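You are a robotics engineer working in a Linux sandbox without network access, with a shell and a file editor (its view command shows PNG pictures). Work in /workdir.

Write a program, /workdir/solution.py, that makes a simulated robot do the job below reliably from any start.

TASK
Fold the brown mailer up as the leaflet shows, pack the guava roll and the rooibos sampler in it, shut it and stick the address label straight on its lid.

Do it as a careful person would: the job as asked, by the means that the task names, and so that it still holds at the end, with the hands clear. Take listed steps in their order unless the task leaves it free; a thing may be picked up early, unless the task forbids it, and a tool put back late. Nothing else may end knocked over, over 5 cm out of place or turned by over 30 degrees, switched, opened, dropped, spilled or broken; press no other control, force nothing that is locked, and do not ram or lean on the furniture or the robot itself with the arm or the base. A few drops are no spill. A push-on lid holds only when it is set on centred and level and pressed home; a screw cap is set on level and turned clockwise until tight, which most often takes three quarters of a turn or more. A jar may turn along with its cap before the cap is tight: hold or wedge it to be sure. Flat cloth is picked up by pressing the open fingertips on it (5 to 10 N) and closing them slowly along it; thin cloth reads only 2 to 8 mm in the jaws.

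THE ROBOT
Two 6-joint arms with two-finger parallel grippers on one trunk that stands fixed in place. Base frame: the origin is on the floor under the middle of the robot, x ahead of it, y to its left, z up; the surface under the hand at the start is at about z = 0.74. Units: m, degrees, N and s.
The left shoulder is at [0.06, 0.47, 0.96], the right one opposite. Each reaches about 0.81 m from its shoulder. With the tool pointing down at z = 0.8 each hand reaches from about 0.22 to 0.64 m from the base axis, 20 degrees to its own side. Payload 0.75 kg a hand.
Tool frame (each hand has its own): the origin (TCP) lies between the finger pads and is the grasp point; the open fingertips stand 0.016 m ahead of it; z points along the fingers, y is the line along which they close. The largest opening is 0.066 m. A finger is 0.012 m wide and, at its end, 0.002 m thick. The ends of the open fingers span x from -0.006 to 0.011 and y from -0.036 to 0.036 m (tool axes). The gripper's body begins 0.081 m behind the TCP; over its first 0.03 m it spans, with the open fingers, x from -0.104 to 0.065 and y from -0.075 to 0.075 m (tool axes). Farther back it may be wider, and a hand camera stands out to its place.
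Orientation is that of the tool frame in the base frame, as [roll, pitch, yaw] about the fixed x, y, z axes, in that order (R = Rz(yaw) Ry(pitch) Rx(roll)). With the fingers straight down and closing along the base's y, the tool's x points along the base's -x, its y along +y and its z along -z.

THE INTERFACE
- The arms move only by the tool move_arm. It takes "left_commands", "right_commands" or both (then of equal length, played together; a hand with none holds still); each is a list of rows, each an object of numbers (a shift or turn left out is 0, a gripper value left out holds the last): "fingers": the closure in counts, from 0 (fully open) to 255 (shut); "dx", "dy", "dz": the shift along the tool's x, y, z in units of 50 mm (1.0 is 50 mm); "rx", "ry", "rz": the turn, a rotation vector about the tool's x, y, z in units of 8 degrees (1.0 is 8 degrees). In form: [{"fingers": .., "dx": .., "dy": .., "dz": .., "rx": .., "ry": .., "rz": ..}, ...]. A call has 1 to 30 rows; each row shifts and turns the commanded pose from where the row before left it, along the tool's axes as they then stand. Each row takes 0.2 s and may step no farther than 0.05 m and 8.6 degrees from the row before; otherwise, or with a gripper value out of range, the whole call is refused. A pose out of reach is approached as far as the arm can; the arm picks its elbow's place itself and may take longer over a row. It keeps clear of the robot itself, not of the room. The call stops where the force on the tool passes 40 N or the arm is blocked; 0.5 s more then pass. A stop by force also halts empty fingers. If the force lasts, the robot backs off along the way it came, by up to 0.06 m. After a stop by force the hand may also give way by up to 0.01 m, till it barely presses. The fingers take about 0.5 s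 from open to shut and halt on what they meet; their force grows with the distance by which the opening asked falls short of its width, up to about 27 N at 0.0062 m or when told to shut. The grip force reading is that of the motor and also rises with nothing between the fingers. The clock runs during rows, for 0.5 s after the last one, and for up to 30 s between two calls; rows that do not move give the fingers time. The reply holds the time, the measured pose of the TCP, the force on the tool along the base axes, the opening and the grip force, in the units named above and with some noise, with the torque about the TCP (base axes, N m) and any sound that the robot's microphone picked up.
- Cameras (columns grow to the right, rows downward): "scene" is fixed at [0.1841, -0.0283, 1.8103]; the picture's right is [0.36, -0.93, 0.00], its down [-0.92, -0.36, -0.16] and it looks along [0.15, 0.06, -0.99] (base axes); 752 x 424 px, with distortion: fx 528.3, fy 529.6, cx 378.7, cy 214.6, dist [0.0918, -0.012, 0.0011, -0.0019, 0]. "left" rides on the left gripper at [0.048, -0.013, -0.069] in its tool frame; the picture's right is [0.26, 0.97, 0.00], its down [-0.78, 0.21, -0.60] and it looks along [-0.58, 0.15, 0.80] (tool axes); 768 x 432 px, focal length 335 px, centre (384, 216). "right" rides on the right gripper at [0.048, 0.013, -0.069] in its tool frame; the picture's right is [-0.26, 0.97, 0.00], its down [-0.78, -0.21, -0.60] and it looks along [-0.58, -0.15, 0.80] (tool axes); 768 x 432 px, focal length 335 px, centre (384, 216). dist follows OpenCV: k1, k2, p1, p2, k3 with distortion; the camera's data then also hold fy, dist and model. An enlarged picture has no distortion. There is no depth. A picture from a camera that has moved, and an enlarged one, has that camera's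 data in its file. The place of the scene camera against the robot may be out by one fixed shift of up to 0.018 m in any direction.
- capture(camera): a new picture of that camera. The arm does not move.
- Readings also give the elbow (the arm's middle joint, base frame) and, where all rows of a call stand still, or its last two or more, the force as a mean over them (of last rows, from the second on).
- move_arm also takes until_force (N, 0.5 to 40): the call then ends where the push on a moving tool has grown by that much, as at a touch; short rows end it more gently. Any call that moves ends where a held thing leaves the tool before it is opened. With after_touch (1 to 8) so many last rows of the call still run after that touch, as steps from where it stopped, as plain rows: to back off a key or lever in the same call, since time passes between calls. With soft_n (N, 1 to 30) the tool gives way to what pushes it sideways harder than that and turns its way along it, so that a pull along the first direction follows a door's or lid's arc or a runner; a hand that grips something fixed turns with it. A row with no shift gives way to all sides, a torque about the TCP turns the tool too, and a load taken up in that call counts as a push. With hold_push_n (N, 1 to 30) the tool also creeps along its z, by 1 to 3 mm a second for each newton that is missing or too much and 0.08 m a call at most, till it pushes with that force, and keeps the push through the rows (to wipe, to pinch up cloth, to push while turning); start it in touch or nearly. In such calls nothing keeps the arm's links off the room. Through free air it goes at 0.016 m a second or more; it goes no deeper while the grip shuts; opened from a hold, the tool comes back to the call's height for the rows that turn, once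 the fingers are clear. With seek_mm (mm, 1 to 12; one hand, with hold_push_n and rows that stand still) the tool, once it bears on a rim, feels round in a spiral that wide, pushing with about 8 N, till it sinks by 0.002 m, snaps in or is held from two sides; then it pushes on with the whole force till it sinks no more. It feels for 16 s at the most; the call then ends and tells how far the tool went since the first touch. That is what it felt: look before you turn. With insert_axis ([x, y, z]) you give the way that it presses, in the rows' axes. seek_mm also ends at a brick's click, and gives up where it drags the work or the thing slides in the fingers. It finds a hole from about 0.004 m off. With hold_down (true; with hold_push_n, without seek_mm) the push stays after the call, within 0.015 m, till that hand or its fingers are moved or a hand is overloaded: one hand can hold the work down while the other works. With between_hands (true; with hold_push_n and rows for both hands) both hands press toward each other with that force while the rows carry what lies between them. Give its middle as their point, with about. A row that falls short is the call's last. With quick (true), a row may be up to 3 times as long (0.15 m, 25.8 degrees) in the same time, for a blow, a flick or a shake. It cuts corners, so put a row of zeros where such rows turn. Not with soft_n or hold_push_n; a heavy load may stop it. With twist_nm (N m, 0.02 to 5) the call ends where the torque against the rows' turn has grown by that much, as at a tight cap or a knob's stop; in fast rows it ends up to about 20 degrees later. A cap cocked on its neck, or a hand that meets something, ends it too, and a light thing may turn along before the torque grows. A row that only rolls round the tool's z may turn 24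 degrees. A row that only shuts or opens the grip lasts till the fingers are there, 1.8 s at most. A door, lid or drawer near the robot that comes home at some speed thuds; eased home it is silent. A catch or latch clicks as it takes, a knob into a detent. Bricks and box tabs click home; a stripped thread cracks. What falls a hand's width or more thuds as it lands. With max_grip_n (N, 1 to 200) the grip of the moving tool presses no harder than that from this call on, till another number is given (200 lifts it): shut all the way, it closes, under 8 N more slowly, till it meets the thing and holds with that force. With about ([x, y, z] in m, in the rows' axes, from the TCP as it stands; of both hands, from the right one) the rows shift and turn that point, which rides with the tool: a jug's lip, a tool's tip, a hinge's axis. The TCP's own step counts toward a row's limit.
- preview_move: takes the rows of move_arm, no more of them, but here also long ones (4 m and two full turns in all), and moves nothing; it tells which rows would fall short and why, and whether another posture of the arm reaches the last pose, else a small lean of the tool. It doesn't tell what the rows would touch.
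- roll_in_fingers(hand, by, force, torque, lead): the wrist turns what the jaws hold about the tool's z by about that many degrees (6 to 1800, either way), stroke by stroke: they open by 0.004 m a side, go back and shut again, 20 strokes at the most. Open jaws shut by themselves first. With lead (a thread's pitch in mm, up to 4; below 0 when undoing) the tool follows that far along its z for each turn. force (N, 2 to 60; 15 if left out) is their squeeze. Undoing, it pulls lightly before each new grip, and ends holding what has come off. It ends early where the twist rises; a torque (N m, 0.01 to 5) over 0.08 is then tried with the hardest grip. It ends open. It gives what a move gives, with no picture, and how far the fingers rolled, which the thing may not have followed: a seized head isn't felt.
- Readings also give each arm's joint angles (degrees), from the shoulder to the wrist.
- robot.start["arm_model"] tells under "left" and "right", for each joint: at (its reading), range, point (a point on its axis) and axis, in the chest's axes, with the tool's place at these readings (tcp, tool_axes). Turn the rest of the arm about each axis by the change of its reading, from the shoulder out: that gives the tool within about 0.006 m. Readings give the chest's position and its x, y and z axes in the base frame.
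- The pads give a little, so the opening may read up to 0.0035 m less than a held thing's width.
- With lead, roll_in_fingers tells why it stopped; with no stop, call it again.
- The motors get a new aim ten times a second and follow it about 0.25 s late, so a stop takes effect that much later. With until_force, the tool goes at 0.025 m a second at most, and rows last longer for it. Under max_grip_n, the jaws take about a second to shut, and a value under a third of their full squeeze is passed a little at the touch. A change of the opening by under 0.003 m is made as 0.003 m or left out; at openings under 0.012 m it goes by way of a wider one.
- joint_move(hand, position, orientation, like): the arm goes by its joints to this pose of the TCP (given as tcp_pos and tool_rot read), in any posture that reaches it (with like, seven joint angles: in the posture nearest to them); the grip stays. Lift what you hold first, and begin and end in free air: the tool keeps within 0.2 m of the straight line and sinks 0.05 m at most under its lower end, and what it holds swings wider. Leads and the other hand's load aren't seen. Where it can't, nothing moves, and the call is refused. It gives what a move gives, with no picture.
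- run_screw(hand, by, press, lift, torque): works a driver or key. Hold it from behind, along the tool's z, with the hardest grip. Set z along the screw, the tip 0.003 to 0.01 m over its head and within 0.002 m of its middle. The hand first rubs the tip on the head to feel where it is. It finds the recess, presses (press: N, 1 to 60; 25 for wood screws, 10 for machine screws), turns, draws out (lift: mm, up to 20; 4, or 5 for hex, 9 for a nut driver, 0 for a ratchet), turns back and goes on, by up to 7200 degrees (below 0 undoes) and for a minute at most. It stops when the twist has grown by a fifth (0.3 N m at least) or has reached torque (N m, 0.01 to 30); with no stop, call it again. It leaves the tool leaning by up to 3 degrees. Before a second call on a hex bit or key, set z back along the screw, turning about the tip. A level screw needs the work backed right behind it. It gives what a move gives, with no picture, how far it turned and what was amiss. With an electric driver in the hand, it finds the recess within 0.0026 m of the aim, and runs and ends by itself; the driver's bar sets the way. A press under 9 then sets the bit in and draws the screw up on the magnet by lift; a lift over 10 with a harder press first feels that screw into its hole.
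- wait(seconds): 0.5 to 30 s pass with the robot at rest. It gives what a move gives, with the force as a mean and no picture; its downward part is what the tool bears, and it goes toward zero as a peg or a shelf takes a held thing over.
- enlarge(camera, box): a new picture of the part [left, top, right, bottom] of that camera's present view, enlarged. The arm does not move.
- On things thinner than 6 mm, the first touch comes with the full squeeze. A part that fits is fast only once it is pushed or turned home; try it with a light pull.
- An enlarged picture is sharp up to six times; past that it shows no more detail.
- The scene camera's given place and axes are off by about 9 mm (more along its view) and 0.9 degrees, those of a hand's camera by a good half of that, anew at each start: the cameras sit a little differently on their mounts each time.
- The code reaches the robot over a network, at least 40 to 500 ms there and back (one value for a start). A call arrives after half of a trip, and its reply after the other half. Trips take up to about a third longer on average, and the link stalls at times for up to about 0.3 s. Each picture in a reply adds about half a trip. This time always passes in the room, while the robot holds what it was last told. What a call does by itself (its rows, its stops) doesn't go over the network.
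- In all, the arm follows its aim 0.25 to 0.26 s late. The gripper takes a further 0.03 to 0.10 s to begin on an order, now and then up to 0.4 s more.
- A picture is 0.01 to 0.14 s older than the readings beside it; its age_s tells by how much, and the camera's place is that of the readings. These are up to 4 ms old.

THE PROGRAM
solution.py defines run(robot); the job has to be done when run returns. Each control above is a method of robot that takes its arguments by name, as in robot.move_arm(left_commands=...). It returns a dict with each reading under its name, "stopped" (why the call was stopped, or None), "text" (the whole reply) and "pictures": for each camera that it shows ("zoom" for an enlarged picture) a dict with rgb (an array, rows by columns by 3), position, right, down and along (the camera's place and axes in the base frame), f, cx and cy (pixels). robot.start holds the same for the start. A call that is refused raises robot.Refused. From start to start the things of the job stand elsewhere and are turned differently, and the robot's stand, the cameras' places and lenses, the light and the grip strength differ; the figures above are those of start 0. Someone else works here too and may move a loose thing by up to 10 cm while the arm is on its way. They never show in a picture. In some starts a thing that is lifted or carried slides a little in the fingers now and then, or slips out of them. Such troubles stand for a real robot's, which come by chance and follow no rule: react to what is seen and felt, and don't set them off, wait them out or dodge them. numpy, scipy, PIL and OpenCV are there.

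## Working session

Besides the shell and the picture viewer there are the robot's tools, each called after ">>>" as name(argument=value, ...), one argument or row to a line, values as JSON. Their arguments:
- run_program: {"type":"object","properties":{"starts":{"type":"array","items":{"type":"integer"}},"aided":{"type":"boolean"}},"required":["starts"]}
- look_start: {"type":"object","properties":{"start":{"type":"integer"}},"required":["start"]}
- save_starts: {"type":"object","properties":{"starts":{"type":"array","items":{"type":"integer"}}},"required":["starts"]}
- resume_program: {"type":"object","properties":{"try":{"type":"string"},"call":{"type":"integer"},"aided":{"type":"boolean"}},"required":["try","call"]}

Start 0 reads:
time: 0.0
left_tcp_pos: [0.417, 0.3838, 1.0394]
left_tool_rot: [179.8, -0.7, 179.9]
left_wrist_force: [-0.1, 0.7, -0.6]
left_torque: [0.01, 0.0, -0.03]
left_opening: 0.066
left_gripper_force: 0.2
left_joint angles: [13.6, 2.0, 0.0, 91.5, 0.0, 87.2, 13.5]
left_elbow: [0.1281, 0.4541, 1.258]
right_tcp_pos: [0.3533, -0.0245, 1.0045]
right_tool_rot: [-179.2, -0.5, -180.0]
right_wrist_force: [0.3, 0.9, 0.2]
right_torque: [-0.04, 0.06, 0.03]
right_opening: 0.066
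right_gripper_force: 0.1
right_joint angles: [56.6, 41.0, 0.0, 38.0, 0.0, 101.9, 56.6]
right_elbow: [0.193, -0.268, 1.147]
chest position: [-0.0, 0.0, 0.9602]
chest axes: [[1.0, 0.0, 0.0], [0.0, 1.0, 0.0], [0.0, 0.0, 1.0]]
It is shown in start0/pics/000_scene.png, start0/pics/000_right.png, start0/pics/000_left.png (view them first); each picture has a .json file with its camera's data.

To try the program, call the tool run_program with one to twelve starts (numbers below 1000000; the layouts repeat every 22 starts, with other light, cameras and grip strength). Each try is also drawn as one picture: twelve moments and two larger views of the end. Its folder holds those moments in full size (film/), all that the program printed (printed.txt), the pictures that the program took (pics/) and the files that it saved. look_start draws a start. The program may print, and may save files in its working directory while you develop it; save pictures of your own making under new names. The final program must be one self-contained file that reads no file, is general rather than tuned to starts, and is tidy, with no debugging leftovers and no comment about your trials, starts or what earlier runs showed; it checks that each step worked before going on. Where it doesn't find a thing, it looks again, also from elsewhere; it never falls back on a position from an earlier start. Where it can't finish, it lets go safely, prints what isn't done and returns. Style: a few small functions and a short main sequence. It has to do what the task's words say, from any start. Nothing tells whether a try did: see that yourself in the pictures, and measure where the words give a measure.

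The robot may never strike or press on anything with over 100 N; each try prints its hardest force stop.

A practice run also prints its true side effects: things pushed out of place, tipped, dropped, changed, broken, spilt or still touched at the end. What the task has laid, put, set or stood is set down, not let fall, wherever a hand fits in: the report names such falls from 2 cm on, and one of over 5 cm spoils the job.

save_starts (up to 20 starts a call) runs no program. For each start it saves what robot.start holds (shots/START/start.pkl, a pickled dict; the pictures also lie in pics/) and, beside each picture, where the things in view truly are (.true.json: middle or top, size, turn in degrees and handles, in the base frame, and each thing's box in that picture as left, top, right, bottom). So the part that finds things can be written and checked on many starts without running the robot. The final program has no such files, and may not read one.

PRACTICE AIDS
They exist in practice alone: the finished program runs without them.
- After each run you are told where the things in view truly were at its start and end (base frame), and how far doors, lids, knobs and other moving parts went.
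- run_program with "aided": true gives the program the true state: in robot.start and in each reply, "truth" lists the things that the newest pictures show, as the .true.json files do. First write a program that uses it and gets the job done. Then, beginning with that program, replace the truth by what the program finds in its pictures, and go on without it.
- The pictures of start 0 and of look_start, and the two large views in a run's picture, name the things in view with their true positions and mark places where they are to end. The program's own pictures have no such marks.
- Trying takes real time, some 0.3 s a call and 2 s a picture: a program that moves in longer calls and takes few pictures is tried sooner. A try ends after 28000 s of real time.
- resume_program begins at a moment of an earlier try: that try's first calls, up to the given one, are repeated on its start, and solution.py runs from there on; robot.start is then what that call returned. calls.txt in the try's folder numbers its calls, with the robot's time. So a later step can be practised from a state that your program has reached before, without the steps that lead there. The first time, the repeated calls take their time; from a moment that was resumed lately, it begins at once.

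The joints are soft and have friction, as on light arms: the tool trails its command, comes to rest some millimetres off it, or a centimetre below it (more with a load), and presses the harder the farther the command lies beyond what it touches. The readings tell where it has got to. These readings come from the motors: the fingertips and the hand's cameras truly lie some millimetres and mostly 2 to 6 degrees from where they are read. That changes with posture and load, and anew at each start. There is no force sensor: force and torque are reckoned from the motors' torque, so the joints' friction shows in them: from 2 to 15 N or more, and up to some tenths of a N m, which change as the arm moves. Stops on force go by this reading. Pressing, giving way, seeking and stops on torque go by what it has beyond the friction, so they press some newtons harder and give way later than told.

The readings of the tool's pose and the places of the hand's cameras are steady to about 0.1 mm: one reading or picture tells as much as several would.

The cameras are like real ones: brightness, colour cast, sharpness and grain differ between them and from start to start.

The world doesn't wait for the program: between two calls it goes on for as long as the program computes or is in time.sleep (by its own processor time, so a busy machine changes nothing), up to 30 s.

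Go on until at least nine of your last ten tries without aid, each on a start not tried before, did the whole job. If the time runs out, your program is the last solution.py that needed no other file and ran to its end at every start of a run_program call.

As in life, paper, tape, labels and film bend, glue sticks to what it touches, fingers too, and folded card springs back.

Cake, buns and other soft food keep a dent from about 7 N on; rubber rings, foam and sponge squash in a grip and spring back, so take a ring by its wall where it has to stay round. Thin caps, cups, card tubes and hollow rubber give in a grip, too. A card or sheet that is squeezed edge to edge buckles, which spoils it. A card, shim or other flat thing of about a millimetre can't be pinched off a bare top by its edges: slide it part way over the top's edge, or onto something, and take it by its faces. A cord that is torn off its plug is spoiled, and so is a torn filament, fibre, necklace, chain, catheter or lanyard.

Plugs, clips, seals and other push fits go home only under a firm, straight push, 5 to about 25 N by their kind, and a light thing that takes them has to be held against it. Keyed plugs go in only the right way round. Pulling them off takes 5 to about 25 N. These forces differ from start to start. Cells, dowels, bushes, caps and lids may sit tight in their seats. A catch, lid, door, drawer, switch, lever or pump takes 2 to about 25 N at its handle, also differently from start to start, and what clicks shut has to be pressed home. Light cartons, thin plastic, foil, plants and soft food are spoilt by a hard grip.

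```bash
cd /workdir; ls -laR . | head -50; cat start0/pics/*.json; nproc; free -g; python3 -c "import cv2, scipy, numpy; print(cv2.__version__, scipy.__version__, numpy.__version__)"
```

```text
.:
total 16
drwxr-xr-x  4 agent agent 4096 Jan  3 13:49 .
drwxr-xr-x 22 root  root  4096 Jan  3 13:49 ..
drwxr-xr-x  2 agent agent 4096 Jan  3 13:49 pics
drwxr-xr-x  3 agent agent 4096 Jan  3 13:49 start0

./pics:
total 8
drwxr-xr-x 2 agent agent 4096 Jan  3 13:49 .
drwxr-xr-x 4 agent agent 4096 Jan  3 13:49 ..

./start0:
total 12
drwxr-xr-x 3 agent agent 4096 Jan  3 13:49 .
drwxr-xr-x 4 agent agent 4096 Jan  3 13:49 ..
drwxr-xr-x 2 agent agent 4096 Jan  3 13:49 pics

./start0/pics:
total 1388
drwxr-xr-x 2 agent agent   4096 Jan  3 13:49 .
drwxr-xr-x 3 agent agent   4096 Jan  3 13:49 ..
-rw-r--r-- 1 agent agent    196 Jan  1  1970 000_left.json
-rw-r--r-- 1 agent agent 426497 Jan  1  1970 000_left.png
-rw-r--r-- 1 agent agent    200 Jan  1  1970 000_right.json
-rw-r--r-- 1 agent agent 528719 Jan  1  1970 000_right.png
-rw-r--r-- 1 agent agent    274 Jan  1  1970 000_scene.json
-rw-r--r-- 1 agent agent 438142 Jan  1  1970 000_scene.png
{"position": [0.3692, 0.3712, 1.1091], "right": [-0.2538, 0.9673, 0.0062], "down": [0.7834, 0.2018, 0.5878], "along": [0.5673, 0.154, -0.809], "f": 335.3, "cx": 384.0, "cy": 216.0, "age_s": 0.098}{"position": [0.3057, -0.0105, 1.0747], "right": [0.2562, 0.9665, -0.0148], "down": [0.7811, -0.198, 0.5922], "along": [0.5694, -0.1632, -0.8057], "f": 335.3, "cx": 384.0, "cy": 216.0, "age_s": 0.091}{"position": [0.1841, -0.0283, 1.8103], "right": [0.3648, -0.9311, 0.0], "down": [-0.9188, -0.36, -0.1617], "along": [0.1506, 0.059, -0.9868], "f": 528.3, "cx": 378.7, "cy": 214.6, "fy": 529.6, "dist": [0.0918, -0.012, 0.0011, -0.0019, 0], "model": "radial", "age_s":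 0.069}2
               total        used        free      shared  buff/cache   available
Mem:               3           0           3           0           0           3
Swap:              0           0           0
4.12.0 1.16.1 2.3.5
```

View /workdir/start0/pics/000_scene.png

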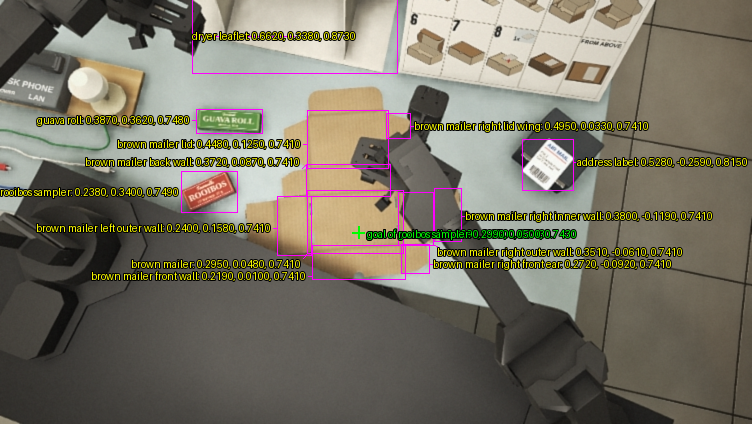

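View /workdir/start0/pics/000_right.png

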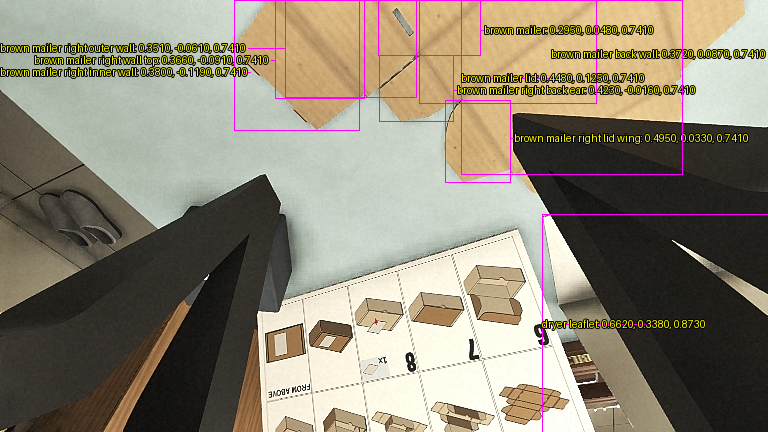

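View /workdir/start0/pics/000_left.png

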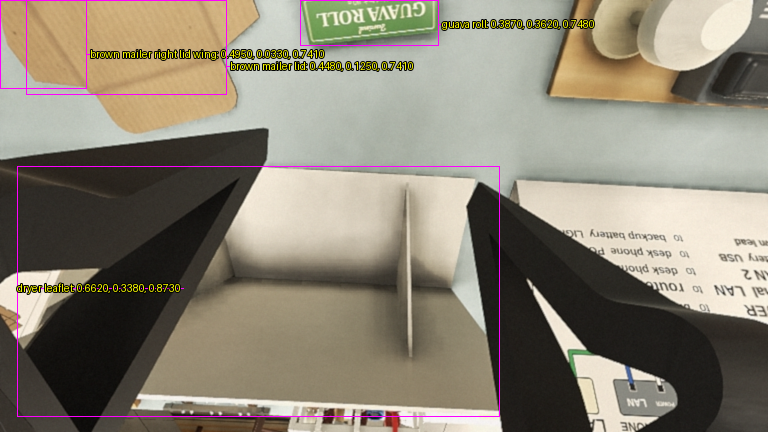

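>>> save_starts(
  starts=[0,1,2,3,4,5,6,7,8,9,10,11,12,13,14,15,16,17,18,19],
)

```text
shots/0: start.pkl, pics/000_scene.true.json, pics/000_right.true.json, pics/000_left.true.json
shots/1: start.pkl, pics/000_scene.true.json, pics/000_right.true.json, pics/000_left.true.json
shots/2: start.pkl, pics/000_scene.true.json, pics/000_right.true.json, pics/000_left.true.json
shots/3: start.pkl, pics/000_scene.true.json, pics/000_right.true.json, pics/000_left.true.json
shots/4: start.pkl, pics/000_scene.true.json, pics/000_right.true.json, pics/000_left.true.json
shots/5: start.pkl, pics/000_scene.true.json, pics/000_right.true.json, pics/000_left.true.json
shots/6: start.pkl, pics/000_scene.true.json, pics/000_right.true.json, pics/000_left.true.json
shots/7: start.pkl, pics/000_scene.true.json, pics/000_right.true.json, pics/000_left.true.json
shots/8: start.pkl, pics/000_scene.true.json, pics/000_right.true.json, pics/000_left.true.json
shots/9: start.pkl, pics/000_scene.true.json, pics/000_right.true.json, pics/000_left.true.json
shots/10: start.pkl, pics/000_scene.true.json, pics/000_right.true.json, pics/000_left.true.json
shots/11: start.pkl, pics/000_scene.true.json, pics/000_right.true.json, pics/000_left.true.json
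shots/12: start.pkl, pics/000_scene.true.json, pics/000_right.true.json, pics/000_left.true.json
shots/13: start.pkl, pics/000_scene.true.json, pics/000_right.true.json, pics/000_left.true.json
shots/14: start.pkl, pics/000_scene.true.json, pics/000_right.true.json, pics/000_left.true.json
shots/15: start.pkl, pics/000_scene.true.json, pics/000_right.true.json, pics/000_left.true.json
shots/16: start.pkl, pics/000_scene.true.json, pics/000_right.true.json, pics/000_left.true.json
shots/17: start.pkl, pics/000_scene.true.json, pics/000_right.true.json, pics/000_left.true.json
shots/18: start.pkl, pics/000_scene.true.json, pics/000_right.true.json, pics/000_left.true.json
shots/19: start.pkl, pics/000_scene.true.json, pics/000_right.true.json, pics/000_left.true.json
```

```bash
cd /workdir; ls -R shots | head -40; cat shots/0/pics/*scene*.true.json
```

```text
shots:
0
1
10
11
12
13
14
15
16
17
18
19
2
3
4
5
6
7
8
9

shots/0:
pics
start.pkl

shots/0/pics:
000_left.json
000_left.png
000_left.true.json
000_right.json
000_right.png
000_right.true.json
000_scene.json
000_scene.png
000_scene.true.json

shots/1:
pics
start.pkl
{"time_s": 0.0, "things": [{"name": "brown mailer", "centre": [0.295, 0.048, 0.741], "size": [0.186, 0.113, 0.003], "yaw": -63.0, "tilt": 0, "foot_top_z": [0.74, 0.743], "box": [307, 190, 403, 253]}, {"name": "guava roll", "centre": [0.387, 0.362, 0.748], "size": [0.125, 0.04, 0.017], "yaw": -71.0, "tilt": 0, "foot_top_z": [0.74, 0.757], "box": [196, 109, 262, 133]}, {"name": "brown mailer inside", "top": [0.299, 0.05, 0.743], "size": [0.142, 0.086], "yaw": -63.0}, {"name": "rooibos sampler", "centre": [0.238, 0.34, 0.749], "size": [0.095, 0.046, 0.018], "yaw": -42.0, "tilt": 0, "foot_top_z": [0.74, 0.758], "box": [181, 171, 237, 212]}, {"name": "address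 label", "centre": [0.528, -0.259, 0.815], "size": [0.06, 0.082, 0.0], "yaw": -108.0, "tilt": 0, "foot_top_z": [0.814, 0.816], "box": [522, 139, 573, 190]}, {"name": "brown mailer right outer wall", "centre": [0.351, -0.061, 0.741], "moves": "turns", "axis": [-0.89, -0.45, 0.0], "pivot": [0.338, -0.035, 0.741], "now": -0.0, "shut_open": [90.0, 0.0], "box": [398, 192, 433, 245]}, {"name": "brown mailer right back ear", "centre": [0.423, -0.016, 0.741], "handles": [[0.428, -0.035, 0.741]], "moves": "turns", "axis": [-0.89, -0.45, 0.0], "pivot": [0.413, 0.007, 0.741], "now": 0.0, "shut_open": [90.0, 0.0]}, {"name": "brown mailer right wall top", "centre": [0.366, -0.091, 0.741], "moves": "turns", "axis": [-0.89, -0.45, 0.0], "pivot": [0.364, -0.088, 0.741], "now": 0.0, "shut_open": [90.0, 0.0]}, {"name": "brown mailer right inner wall", "centre": [0.38, -0.119, 0.741], "handles": [[0.39, -0.138, 0.741]], "moves": "turns", "axis": [-0.89, -0.45, 0.0], "pivot": [0.367, -0.094, 0.741], "now": 0.0, "shut_open": [90.0, 0.0], "box": [434, 188, 461, 241]}, {"name": "brown mailer right front ear", "centre": [0.272, -0.092, 0.741], "handles": [[0.284, -0.108, 0.741]], "moves": "turns", "axis": [-0.89, -0.45, 0.0], "pivot": [0.259, -0.071, 0.741], "now": -0.0, "shut_open": [90.0, 0.0], "box": [401, 244, 429, 273]}, {"name": "brown mailer back wall", "centre": [0.372, 0.087, 0.741], "moves": "turns", "axis": [0.45, -0.89, 0.0], "pivot": [0.346, 0.074, 0.741], "now": -0.0, "shut_open": [90.0, 0.0], "box": [306, 164, 390, 196]}, {"name": "brown mailer front wall", "centre": [0.219, 0.01, 0.741], "moves": "turns", "axis": [-0.45, 0.89, 0.0], "pivot": [0.245, 0.023, 0.741], "now": 0.0, "shut_open": [90.0, 0.0], "box": [312, 245, 405, 279]}, {"name": "brown mailer right lid wing", "centre":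 [0.495, 0.033, 0.741], "handles": [[0.515, 0.02, 0.741]], "moves": "turns", "axis": [-0.89, -0.45, 0.0], "pivot": [0.483, 0.051, 0.741], "now": 0.0, "shut_open": [90.0, 0.0], "box": [386, 113, 410, 138]}, {"name": "brown mailer lid", "centre": [0.448, 0.125, 0.741], "moves": "turns", "axis": [0.45, -0.89, 0.0], "pivot": [0.398, 0.101, 0.741], "now": -0.0, "shut_open": [90.0, 0.0], "box": [307, 110, 388, 168]}, {"name": "dryer leaflet", "centre": [0.662, 0.338, 0.873], "size": [0.42, 0.193, 0.265], "yaw": 101.0, "tilt": 0, "foot_top_z": [0.74, 1.005], "box": [192, -4, 397, 73]}, {"name": "brown mailer left outer wall", "centre": [0.24, 0.158, 0.741], "moves": "turns", "axis": [0.89, 0.45, 0.0], "pivot": [0.253, 0.132, 0.741], "now": -0.0, "shut_open": [90.0, 0.0], "box": [277, 196, 311, 255]}]}
```

>>> save_starts(
  starts=[20,21,22,23,44],
)

```text
shots/20: start.pkl, pics/000_scene.true.json, pics/000_right.true.json, pics/000_left.true.json
shots/21: start.pkl, pics/000_scene.true.json, pics/000_right.true.json, pics/000_left.true.json
shots/22: start.pkl, pics/000_scene.true.json, pics/000_right.true.json, pics/000_left.true.json
shots/23: start.pkl, pics/000_scene.true.json, pics/000_right.true.json, pics/000_left.true.json
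shots/44: start.pkl, pics/000_scene.true.json, pics/000_right.true.json, pics/000_left.true.json
```

```bash
cd /workdir; mkdir -p v; cat > mont.py <<'E'
import cv2, numpy as np, sys
def mont(files, out, cols=2, scale=1.0, labels=None):
    ims=[cv2.imread(f) if isinstance(f,str) else f for f in files]
    h=max(i.shape[0] for i in ims); w=max(i.shape[1] for i in ims)
    rows=(len(ims)+cols-1)//cols
    M=np.zeros((rows*h,cols*w,3),np.uint8)
    for k,i in enumerate(ims):
        i=i.copy()
        if labels is not None:
            cv2.putText(i,str(labels[k]),(5,20),0,0.6,(0,0,255),2)
        M[(k//cols)*h:(k//cols)*h+i.shape[0],(k%cols)*w:(k%cols)*w+i.shape[1]]=i
    if scale!=1: M=cv2.resize(M,None,fx=scale,fy=scale,interpolation=cv2.INTER_AREA if scale<1 else cv2.INTER_CUBIC)
    cv2.imwrite(out,M)
if __name__=="__main__":
    mont(sys.argv[4:],sys.argv[1],int(sys.argv[2]),float(sys.argv[3]),[f.split('/')[-1] for f in sys.argv[4:]])
E
python3 - <<'E'
from mont import mont
for k in range(3):
    r=list(range(k*8,k*8+8))
    r=[i for i in r if i<20]
    mont([f'shots/{i}/pics/000_scene.png' for i in r],f'v/m{k}.png',2,1,r)
import pickle
s=pickle.load(open('shots/0/start.pkl','rb'))
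for k,v in s.items():
    if k!='pictures': print(k,v)
print({k:{a:b for a,b in v.items() if a!='rgb'} for k,v in s['pictures'].items()})
E
```

```text
stopped None
text time: 0.0
left_tcp_pos: [0.417, 0.3838, 1.0394]
left_tool_rot: [179.8, -0.7, 179.9]
left_wrist_force: [-0.1, 0.7, -0.6]
left_torque: [0.01, 0.0, -0.03]
left_opening: 0.066
left_gripper_force: 0.2
left_joint angles: [13.6, 2.0, 0.0, 91.5, 0.0, 87.2, 13.5]
left_elbow: [0.1281, 0.4541, 1.258]
right_tcp_pos: [0.3533, -0.0245, 1.0045]
right_tool_rot: [-179.2, -0.5, -180.0]
right_wrist_force: [0.3, 0.9, 0.2]
right_torque: [-0.04, 0.06, 0.03]
right_opening: 0.066
right_gripper_force: 0.1
right_joint angles: [56.6, 41.0, 0.0, 38.0, 0.0, 101.9, 56.6]
right_elbow: [0.193, -0.268, 1.147]
chest position: [-0.0, 0.0, 0.9602]
chest axes: [[1.0, 0.0, 0.0], [0.0, 1.0, 0.0], [0.0, 0.0, 1.0]]
time 0.0
left_tcp_pos [0.417, 0.3838, 1.0394]
left_tool_rot [179.8, -0.7, 179.9]
left_wrist_force [-0.1, 0.7, -0.6]
left_torque [0.01, 0.0, -0.03]
left_opening 0.066
left_gripper_force 0.2
left_joint angles [13.6, 2.0, 0.0, 91.5, 0.0, 87.2, 13.5]
left_elbow [0.1281, 0.4541, 1.258]
right_tcp_pos [0.3533, -0.0245, 1.0045]
right_tool_rot [-179.2, -0.5, -180.0]
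right_wrist_force [0.3, 0.9, 0.2]
right_torque [-0.04, 0.06, 0.03]
right_opening 0.066
right_gripper_force 0.1
right_joint angles [56.6, 41.0, 0.0, 38.0, 0.0, 101.9, 56.6]
right_elbow [0.193, -0.268, 1.147]
chest position [-0.0, 0.0, 0.9602]
chest axes [[1.0, 0.0, 0.0], [0.0, 1.0, 0.0], [0.0, 0.0, 1.0]]
arm_model {'left': {'at': [13.58, 2.03, 0.0, 91.51, 0.01, 87.18, 13.47], 'range': [[-175.0, 175.0], [-104.0, 70.0], [0.0, 0.0], [2.0, 178.0], [-175.0, 175.0], [-105.0, 126.0], [-175.0, 175.0]], 'point': [[0.06, 0.47, -0.048], [0.06, 0.47, 0.0], [0.06, 0.47, 0.0], [0.1282, 0.4535, 0.2977], [0.3222, 0.4066, 0.2854], [0.4192, 0.3832, 0.2792], [0.418, 0.3835, 0.1745]], 'axis': [[0.0, 0.0, -1.0], [0.2349, 0.972, 0.0], [0.0, 0.0, 0.0], [0.2349, 0.972, 0.0], [-0.9702, 0.2344, 0.0617], [0.2348, 0.972, -0.0002], [0.0122, -0.0028, 0.9999]], 'slides': [False, False, False, False, False, False, False], 'tcp': [0.4169, 0.3838, 0.0795], 'tool_axes': [[-0.9999, 0.0011, 0.0114], [0.0012, 1.0, 0.0028], [-0.0114, 0.0028, -0.9999]]}, 'right': {'at': [56.64, 41.03, 0.0, 38.01, 0.02, 101.89, 56.55], 'range': [[-175.0, 175.0], [-104.0, 70.0], [0.0, 0.0], [2.0, 178.0], [-175.0, 175.0], [-105.0, 126.0], [-175.0, 175.0]], 'point': [[0.06, -0.47, -0.0481], [0.06, -0.47, 0.0], [0.06, -0.47, 0.0], [0.193, -0.268, 0.1872], [0.301, -0.104, 0.2252], [0.3549, -0.022, 0.2443], [0.354, -0.0234, 0.1395]], 'axis': [[0.0, 0.0, 1.0], [-0.8352, 0.5499, 0.0], [0.0, 0.0, 0.0], [-0.8352, 0.5499, 0.0], [0.5399, 0.82, 0.1901], [-0.8353, 0.5498, 0.0003], [-0.0092, -0.0134, -0.9999]], 'slides': [False, False, False, False, False, False, False], 'tcp': [0.3532, -0.0247, 0.0445], 'tool_axes': [[-1.0, -0.0008, 0.0084], [-0.0009, 0.9999, -0.0134], [-0.0084, -0.0134, -0.9999]]}}
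{'scene': {'position': array([ 0.1841, -0.0283,  1.8103]), 'right': array([ 0.3648, -0.9311,  0.    ]), 'down': array([-0.9188, -0.36  , -0.1617]), 'along': array([ 0.1506,  0.059 , -0.9868]), 'f': 528.3, 'cx': 378.7, 'cy': 214.6, 'fy': 529.6, 'dist': array([ 0.0918, -0.012 ,  0.0011, -0.0019,  0.    ]), 'model': 'radial', 'age_s': 0.069}, 'right': {'position': array([ 0.3057, -0.0105,  1.0747]), 'right': array([ 0.2562,  0.9665, -0.0148]), 'down': array([ 0.7811, -0.198 ,  0.5922]), 'along': array([ 0.5694, -0.1632, -0.8057]), 'f': 335.3, 'cx': 384.0, 'cy': 216.0, 'age_s': 0.091}, 'left': {'position': array([0.3692, 0.3712, 1.1091]), 'right': array([-0.2538,  0.9673,  0.0062]), 'down': array([0.7834, 0.2018, 0.5878]), 'along': array([ 0.5673,  0.154 , -0.809 ]), 'f': 335.3, 'cx': 384.0, 'cy': 216.0, 'age_s': 0.098}}
```

View /workdir/v/m0.png

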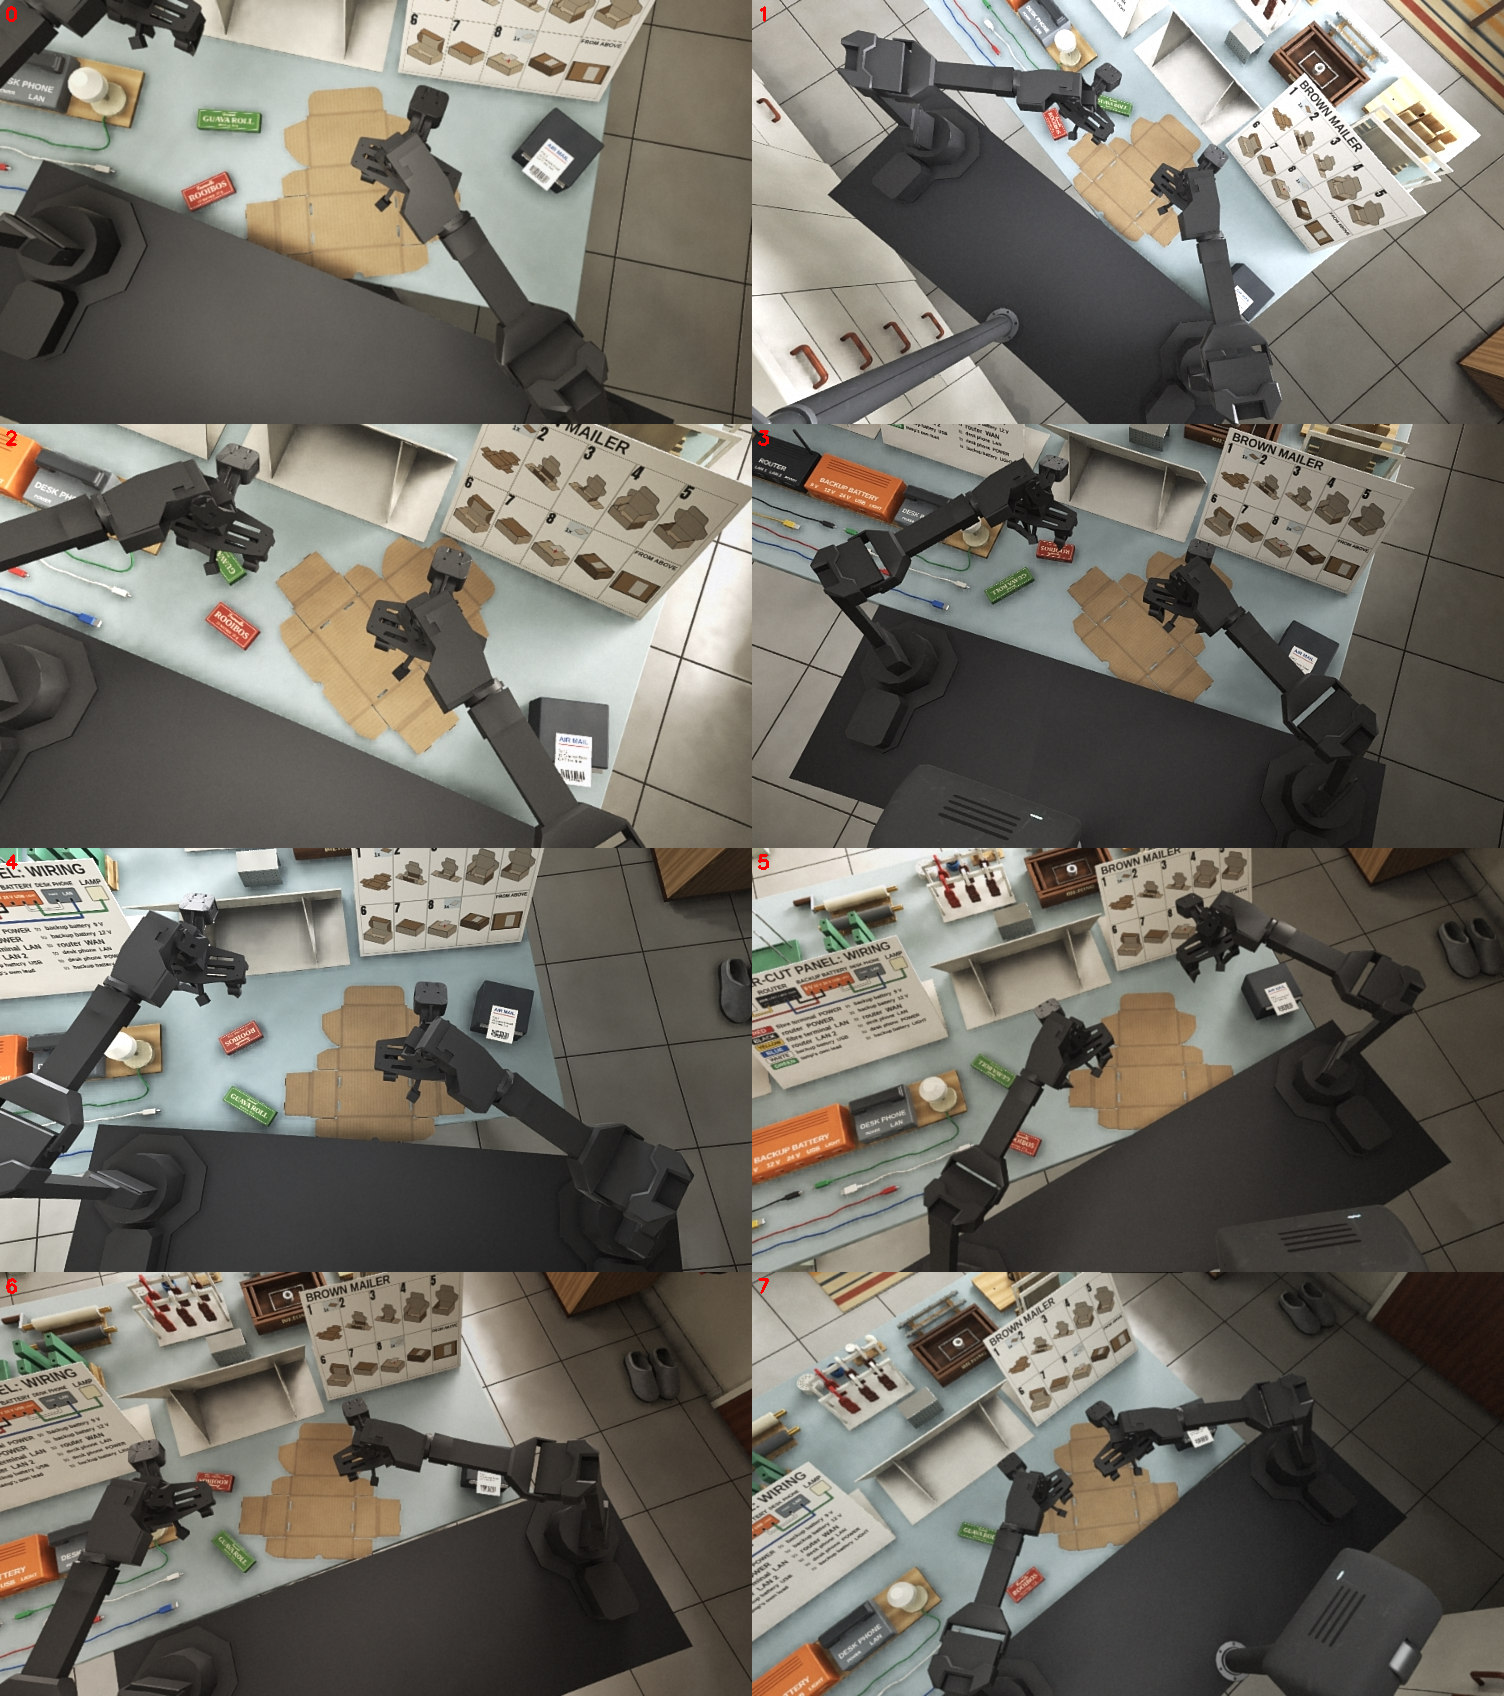

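View /workdir/v/m1.png

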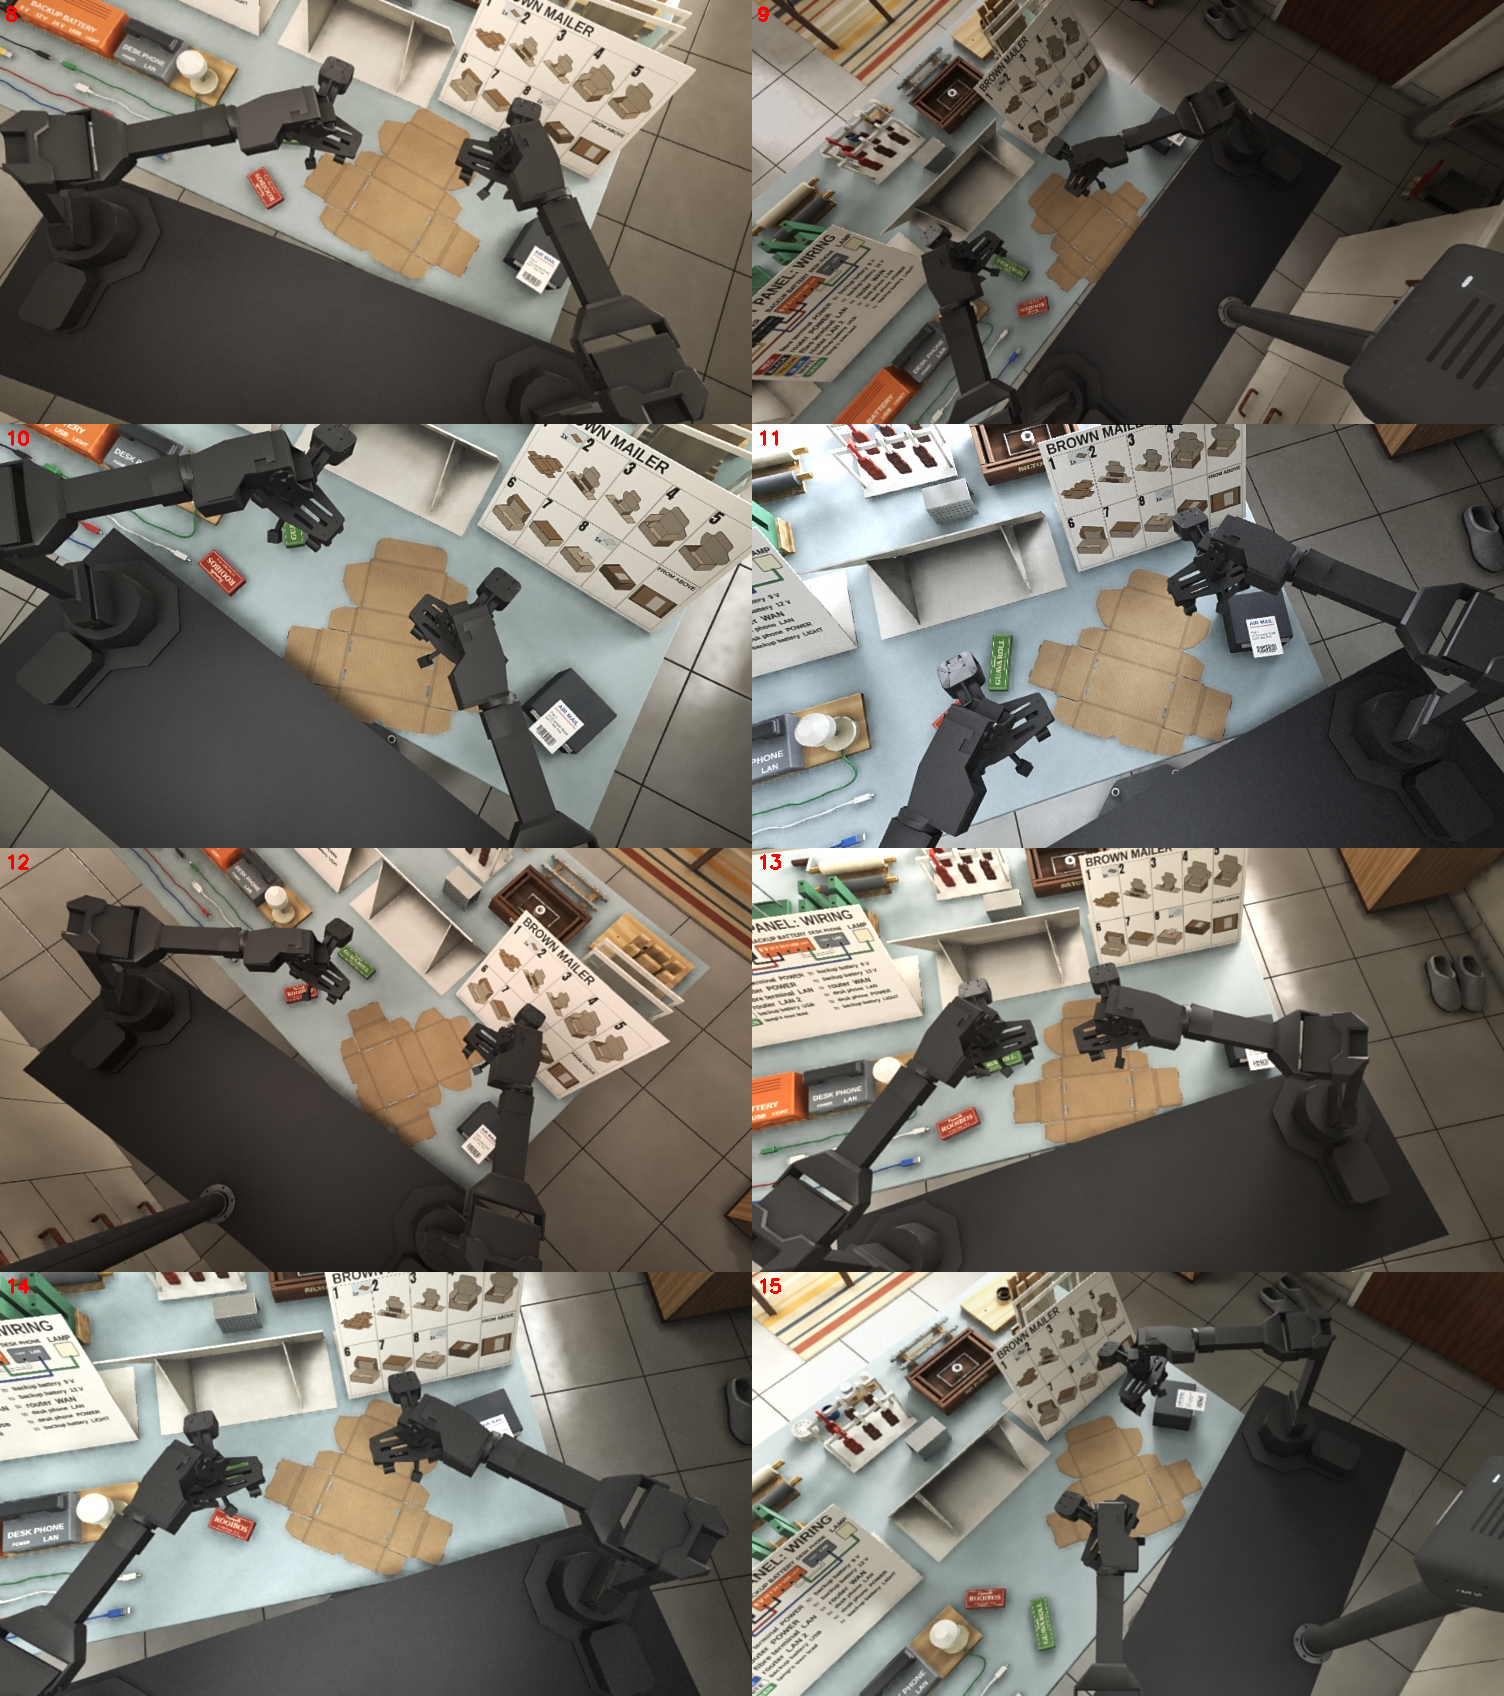

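```bash
cd /workdir; python3 - <<'E'
import json,pickle,numpy as np
names=set()
for i in list(range(24))+[44]:
    T={}
    for c in ['scene','left','right']:
        for t in json.load(open(f'shots/{i}/pics/000_{c}.true.json'))['things']:
            T[t['name']]=t
    names|=set(T)
    s=pickle.load(open(f'shots/{i}/start.pkl','rb'))
    def f(n):
        t=T.get(n)
        return f"{t['centre']} {t['yaw']:.0f}" if t else '-'
    print(i,f('brown mailer'),T['brown mailer']['size'],'|G',f('guava roll'),'|R',f('rooibos sampler'),'|L',f('address label'),'|D',f('dryer leaflet'), np.round(s['pictures']['scene']['position'],2), round(s['pictures']['scene']['f']))
print(names)
E
```

```text
0 [0.295, 0.048, 0.741] -63 [0.186, 0.113, 0.003] |G [0.387, 0.362, 0.748] -71 |R [0.238, 0.34, 0.749] -42 |L [0.528, -0.259, 0.815] -108 |D [0.662, 0.338, 0.873] 101 [ 0.18 -0.03  1.81] 528
1 [0.311, -0.003, 0.741] -95 [0.186, 0.113, 0.003] |G [0.492, 0.204, 0.748] -67 |R [0.326, 0.305, 0.749] -117 |L [0.241, -0.46, 0.815] -96 |D - [ 0.15 -0.17  1.82] 345
2 [0.355, -0.009, 0.741] -117 [0.186, 0.113, 0.003] |G [0.417, 0.327, 0.748] 60 |R [0.297, 0.241, 0.749] -104 |L [0.305, -0.417, 0.815] -74 |D - [ 0.17 -0.11  1.8 ] 562
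3 [0.323, 0.003, 0.741] -118 [0.186, 0.113, 0.003] |G [0.346, 0.362, 0.748] 141 |R [0.474, 0.282, 0.749] 98 |L [0.339, -0.384, 0.815] -103 |D - [-0.09 -0.15  2.1 ] 562
4 [0.293, 0.03, 0.741] -86 [0.186, 0.113, 0.003] |G [0.242, 0.323, 0.748] -116 |R [0.407, 0.366, 0.749] 124 |L [0.467, -0.257, 0.815] -99 |D [0.677, 0.341, 0.873] 101 [0.15 0.04 1.8 ] 437
5 [0.284, -0.131, 0.741] -119 [0.186, 0.113, 0.003] |G [0.528, 0.207, 0.748] 27 |R [0.323, 0.231, 0.749] -140 |L [0.296, -0.539, 0.815] -101 |D - [-0.11  0.14  2.1 ] 535
6 [0.332, 0.1, 0.741] -110 [0.186, 0.113, 0.003] |G [0.318, 0.341, 0.748] -151 |R [0.519, 0.345, 0.749] 66 |L [0.262, -0.351, 0.815] -118 |D - [0.07 0.06 1.8 ] 391
7 [0.314, -0.019, 0.741] -122 [0.186, 0.113, 0.003] |G [0.468, 0.294, 0.748] -145 |R [0.279, 0.283, 0.749] -88 |L [0.3, -0.358, 0.815] -107 |D - [-0.04  0.22  2.09] 482
8 [0.337, -0.062, 0.741] -100 [0.186, 0.113, 0.003] |G [0.425, 0.258, 0.748] -74 |R [0.285, 0.239, 0.749] 54 |L [0.316, -0.405, 0.815] -103 |D - [ 0.09 -0.12  1.77] 442
9 [0.284, 0.053, 0.741] -93 [0.186, 0.113, 0.003] |G [0.452, 0.317, 0.748] 8 |R [0.305, 0.369, 0.749] 51 |L [0.274, -0.39, 0.815] -89 |D - [0.1  0.12 1.83] 308
10 [0.296, 0.021, 0.741] -63 [0.186, 0.113, 0.003] |G [0.424, 0.383, 0.748] 47 |R [0.241, 0.42, 0.749] 83 |L [0.394, -0.295, 0.815] -101 |D - [ 0.16 -0.05  1.82] 536
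11 [0.374, -0.088, 0.741] -135 [0.186, 0.113, 0.003] |G [0.558, 0.133, 0.748] -28 |R [0.495, 0.256, 0.749] -71 |L [0.325, -0.38, 0.815] -110 |D - [0.2  0.   1.79] 482
12 [0.319, -0.14, 0.741] -121 [0.186, 0.113, 0.003] |G [0.534, 0.146, 0.748] -96 |R [0.353, 0.22, 0.749] -41 |L [0.295, -0.448, 0.815] -99 |D - [ 0.15 -0.24  1.78] 361
13 [0.292, 0.007, 0.741] -102 [0.186, 0.113, 0.003] |G [0.456, 0.234, 0.748] -87 |R [0.33, 0.359, 0.749] -82 |L [0.249, -0.408, 0.815] -100 |D - [0.02 0.02 1.81] 419
14 [0.355, -0.089, 0.741] -128 [0.186, 0.113, 0.003] |G [0.528, 0.188, 0.748] 79 |R [0.403, 0.193, 0.749] -127 |L [0.418, -0.438, 0.815] -86 |D - [ 0.15 -0.06  1.79] 463
15 [0.358, -0.125, 0.741] -126 [0.186, 0.113, 0.003] |G [0.376, 0.262, 0.748] -46 |R [0.533, 0.281, 0.749] -148 |L [0.334, -0.467, 0.815] -70 |D - [0.1  0.36 2.09] 522
16 [0.317, -0.005, 0.741] -89 [0.186, 0.113, 0.003] |G [0.37, 0.349, 0.748] 83 |R [0.518, 0.34, 0.749] 93 |L [0.507, -0.332, 0.815] -92 |D [0.691, 0.266, 0.873] 97 [0.16 0.08 1.8 ] 404
17 [0.325, -0.055, 0.741] -121 [0.186, 0.113, 0.003] |G [0.546, 0.155, 0.748] 113 |R [0.43, 0.278, 0.749] -130 |L [0.299, -0.433, 0.815] -87 |D - [ 0.01 -0.83  1.4 ] 519
18 [0.287, -0.08, 0.741] -113 [0.186, 0.113, 0.003] |G [0.526, 0.202, 0.748] -165 |R [0.305, 0.228, 0.749] -83 |L [0.358, -0.407, 0.815] -74 |D - [ 0.08 -0.03  1.8 ] 421
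19 [0.295, -0.061, 0.741] -73 [0.186, 0.113, 0.003] |G [0.489, 0.389, 0.748] -117 |R [0.238, 0.302, 0.749] -64 |L [0.407, -0.339, 0.815] -78 |D - [-0.06  0.06  2.16] 562
20 [0.318, 0.061, 0.741] -79 [0.186, 0.113, 0.003] |G [0.366, 0.344, 0.748] 62 |R [0.503, 0.347, 0.749] -80 |L [0.356, -0.339, 0.815] -92 |D - [ 0.22 -0.15  1.78] 427
21 [0.325, -0.013, 0.741] -91 [0.186, 0.113, 0.003] |G [0.374, 0.287, 0.748] 177 |R [0.407, 0.42, 0.749] 110 |L [0.282, -0.319, 0.815] -119 |D - [-0.05  0.05  2.17] 562
22 [0.295, 0.048, 0.741] -63 [0.186, 0.113, 0.003] |G [0.387, 0.362, 0.748] -71 |R [0.238, 0.34, 0.749] -42 |L [0.528, -0.259, 0.815] -108 |D [0.662, 0.338, 0.873] 101 [-0.06  0.08  2.11] 554
23 [0.311, -0.003, 0.741] -95 [0.186, 0.113, 0.003] |G [0.492, 0.204, 0.748] -67 |R [0.326, 0.305, 0.749] -117 |L [0.241, -0.46, 0.815] -96 |D - [ 0.   -0.12  1.79] 412
44 [0.295, 0.048, 0.741] -63 [0.186, 0.113, 0.003] |G [0.387, 0.362, 0.748] -71 |R [0.238, 0.34, 0.749] -42 |L [0.528, -0.259, 0.815] -108 |D [0.662, 0.338, 0.873] 101 [ 0.32 -1.01  1.61] 562
{'guava roll', 'brown mailer tuck flap', 'brown mailer right back ear', 'brown mailer right inner wall', 'brown mailer right front ear', 'rooibos sampler', 'brown mailer left lid wing', 'brown mailer', 'label feeder', 'brown mailer left wall top', 'brown mailer left back ear', 'brown mailer back wall', 'brown mailer front wall', 'brown mailer lid', 'brown mailer right wall top', 'brown mailer left inner wall', 'brown mailer inside', 'brown mailer right lid wing', 'address label', 'dryer leaflet', 'brown mailer left outer wall', 'brown mailer right outer wall', 'brown mailer left front ear'}
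```

```bash
cd /workdir; cat > solution.py <<'E'
import numpy as np, os, sys, time
from scipy.spatial.transform import Rotation as Rot
def pose(r,h):
    return np.array(r[h+'_tcp_pos']), Rot.from_euler('xyz',r[h+'_tool_rot'],degrees=True).as_matrix()
def rows(p0,R0,p1,R1,step=0.04,ang=8,n=None):
    rv=Rot.from_matrix(R0.T@R1).as_rotvec()
    n=n or int(max(1,np.ceil(np.linalg.norm(p1-p0)/step),np.ceil(np.degrees(np.linalg.norm(rv))/ang)))
    out=[];R=R0
    for i in range(n):
        d=R.T@(p1-p0)/n/0.05; w=np.degrees(rv)/n/8
        out.append(dict(dx=d[0],dy=d[1],dz=d[2],rx=w[0],ry=w[1],rz=w[2]))
        R=R@Rot.from_rotvec(rv/n).as_matrix()
    return out
DOWN=np.diag([-1.,1,-1])
def run(robot):
    print(os.getcwd(), os.listdir('.'), sys.version, os.path.exists('/workdir/mont.py'))
    print([a for a in dir(robot) if not a.startswith('_')])
    r=robot.start
    pl,Rl=pose(r,'left'); pr,Rr=pose(r,'right')
    t=time.time()
    r=robot.move_arm(left_commands=rows(pl,Rl,np.array([0.25,0.6,1.05]),DOWN,n=20),right_commands=rows(pr,Rr,np.array([0.25,-0.6,1.05]),DOWN,n=20))
    print(r['text'], r.keys(), r['pictures'].keys(), time.time()-t)
    for k in range(2):
        r=robot.move_arm(left_commands=[{}],right_commands=[{}])
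        print(r['text'])
    r=robot.capture(camera='scene'); print(r['text'])
    for box in ([370,0,670,140],[370,0,520,85],[500,20,650,105],[420,60,570,145],[300,130,520,330],[540,220,690,330]):
        r=robot.enlarge(camera='scene',box=box); print(r['text'],{k:v for k,v in r['pictures']['zoom'].items() if k!='rgb'}, r['pictures']['zoom']['rgb'].shape)
E
```

```text
(no output)
```

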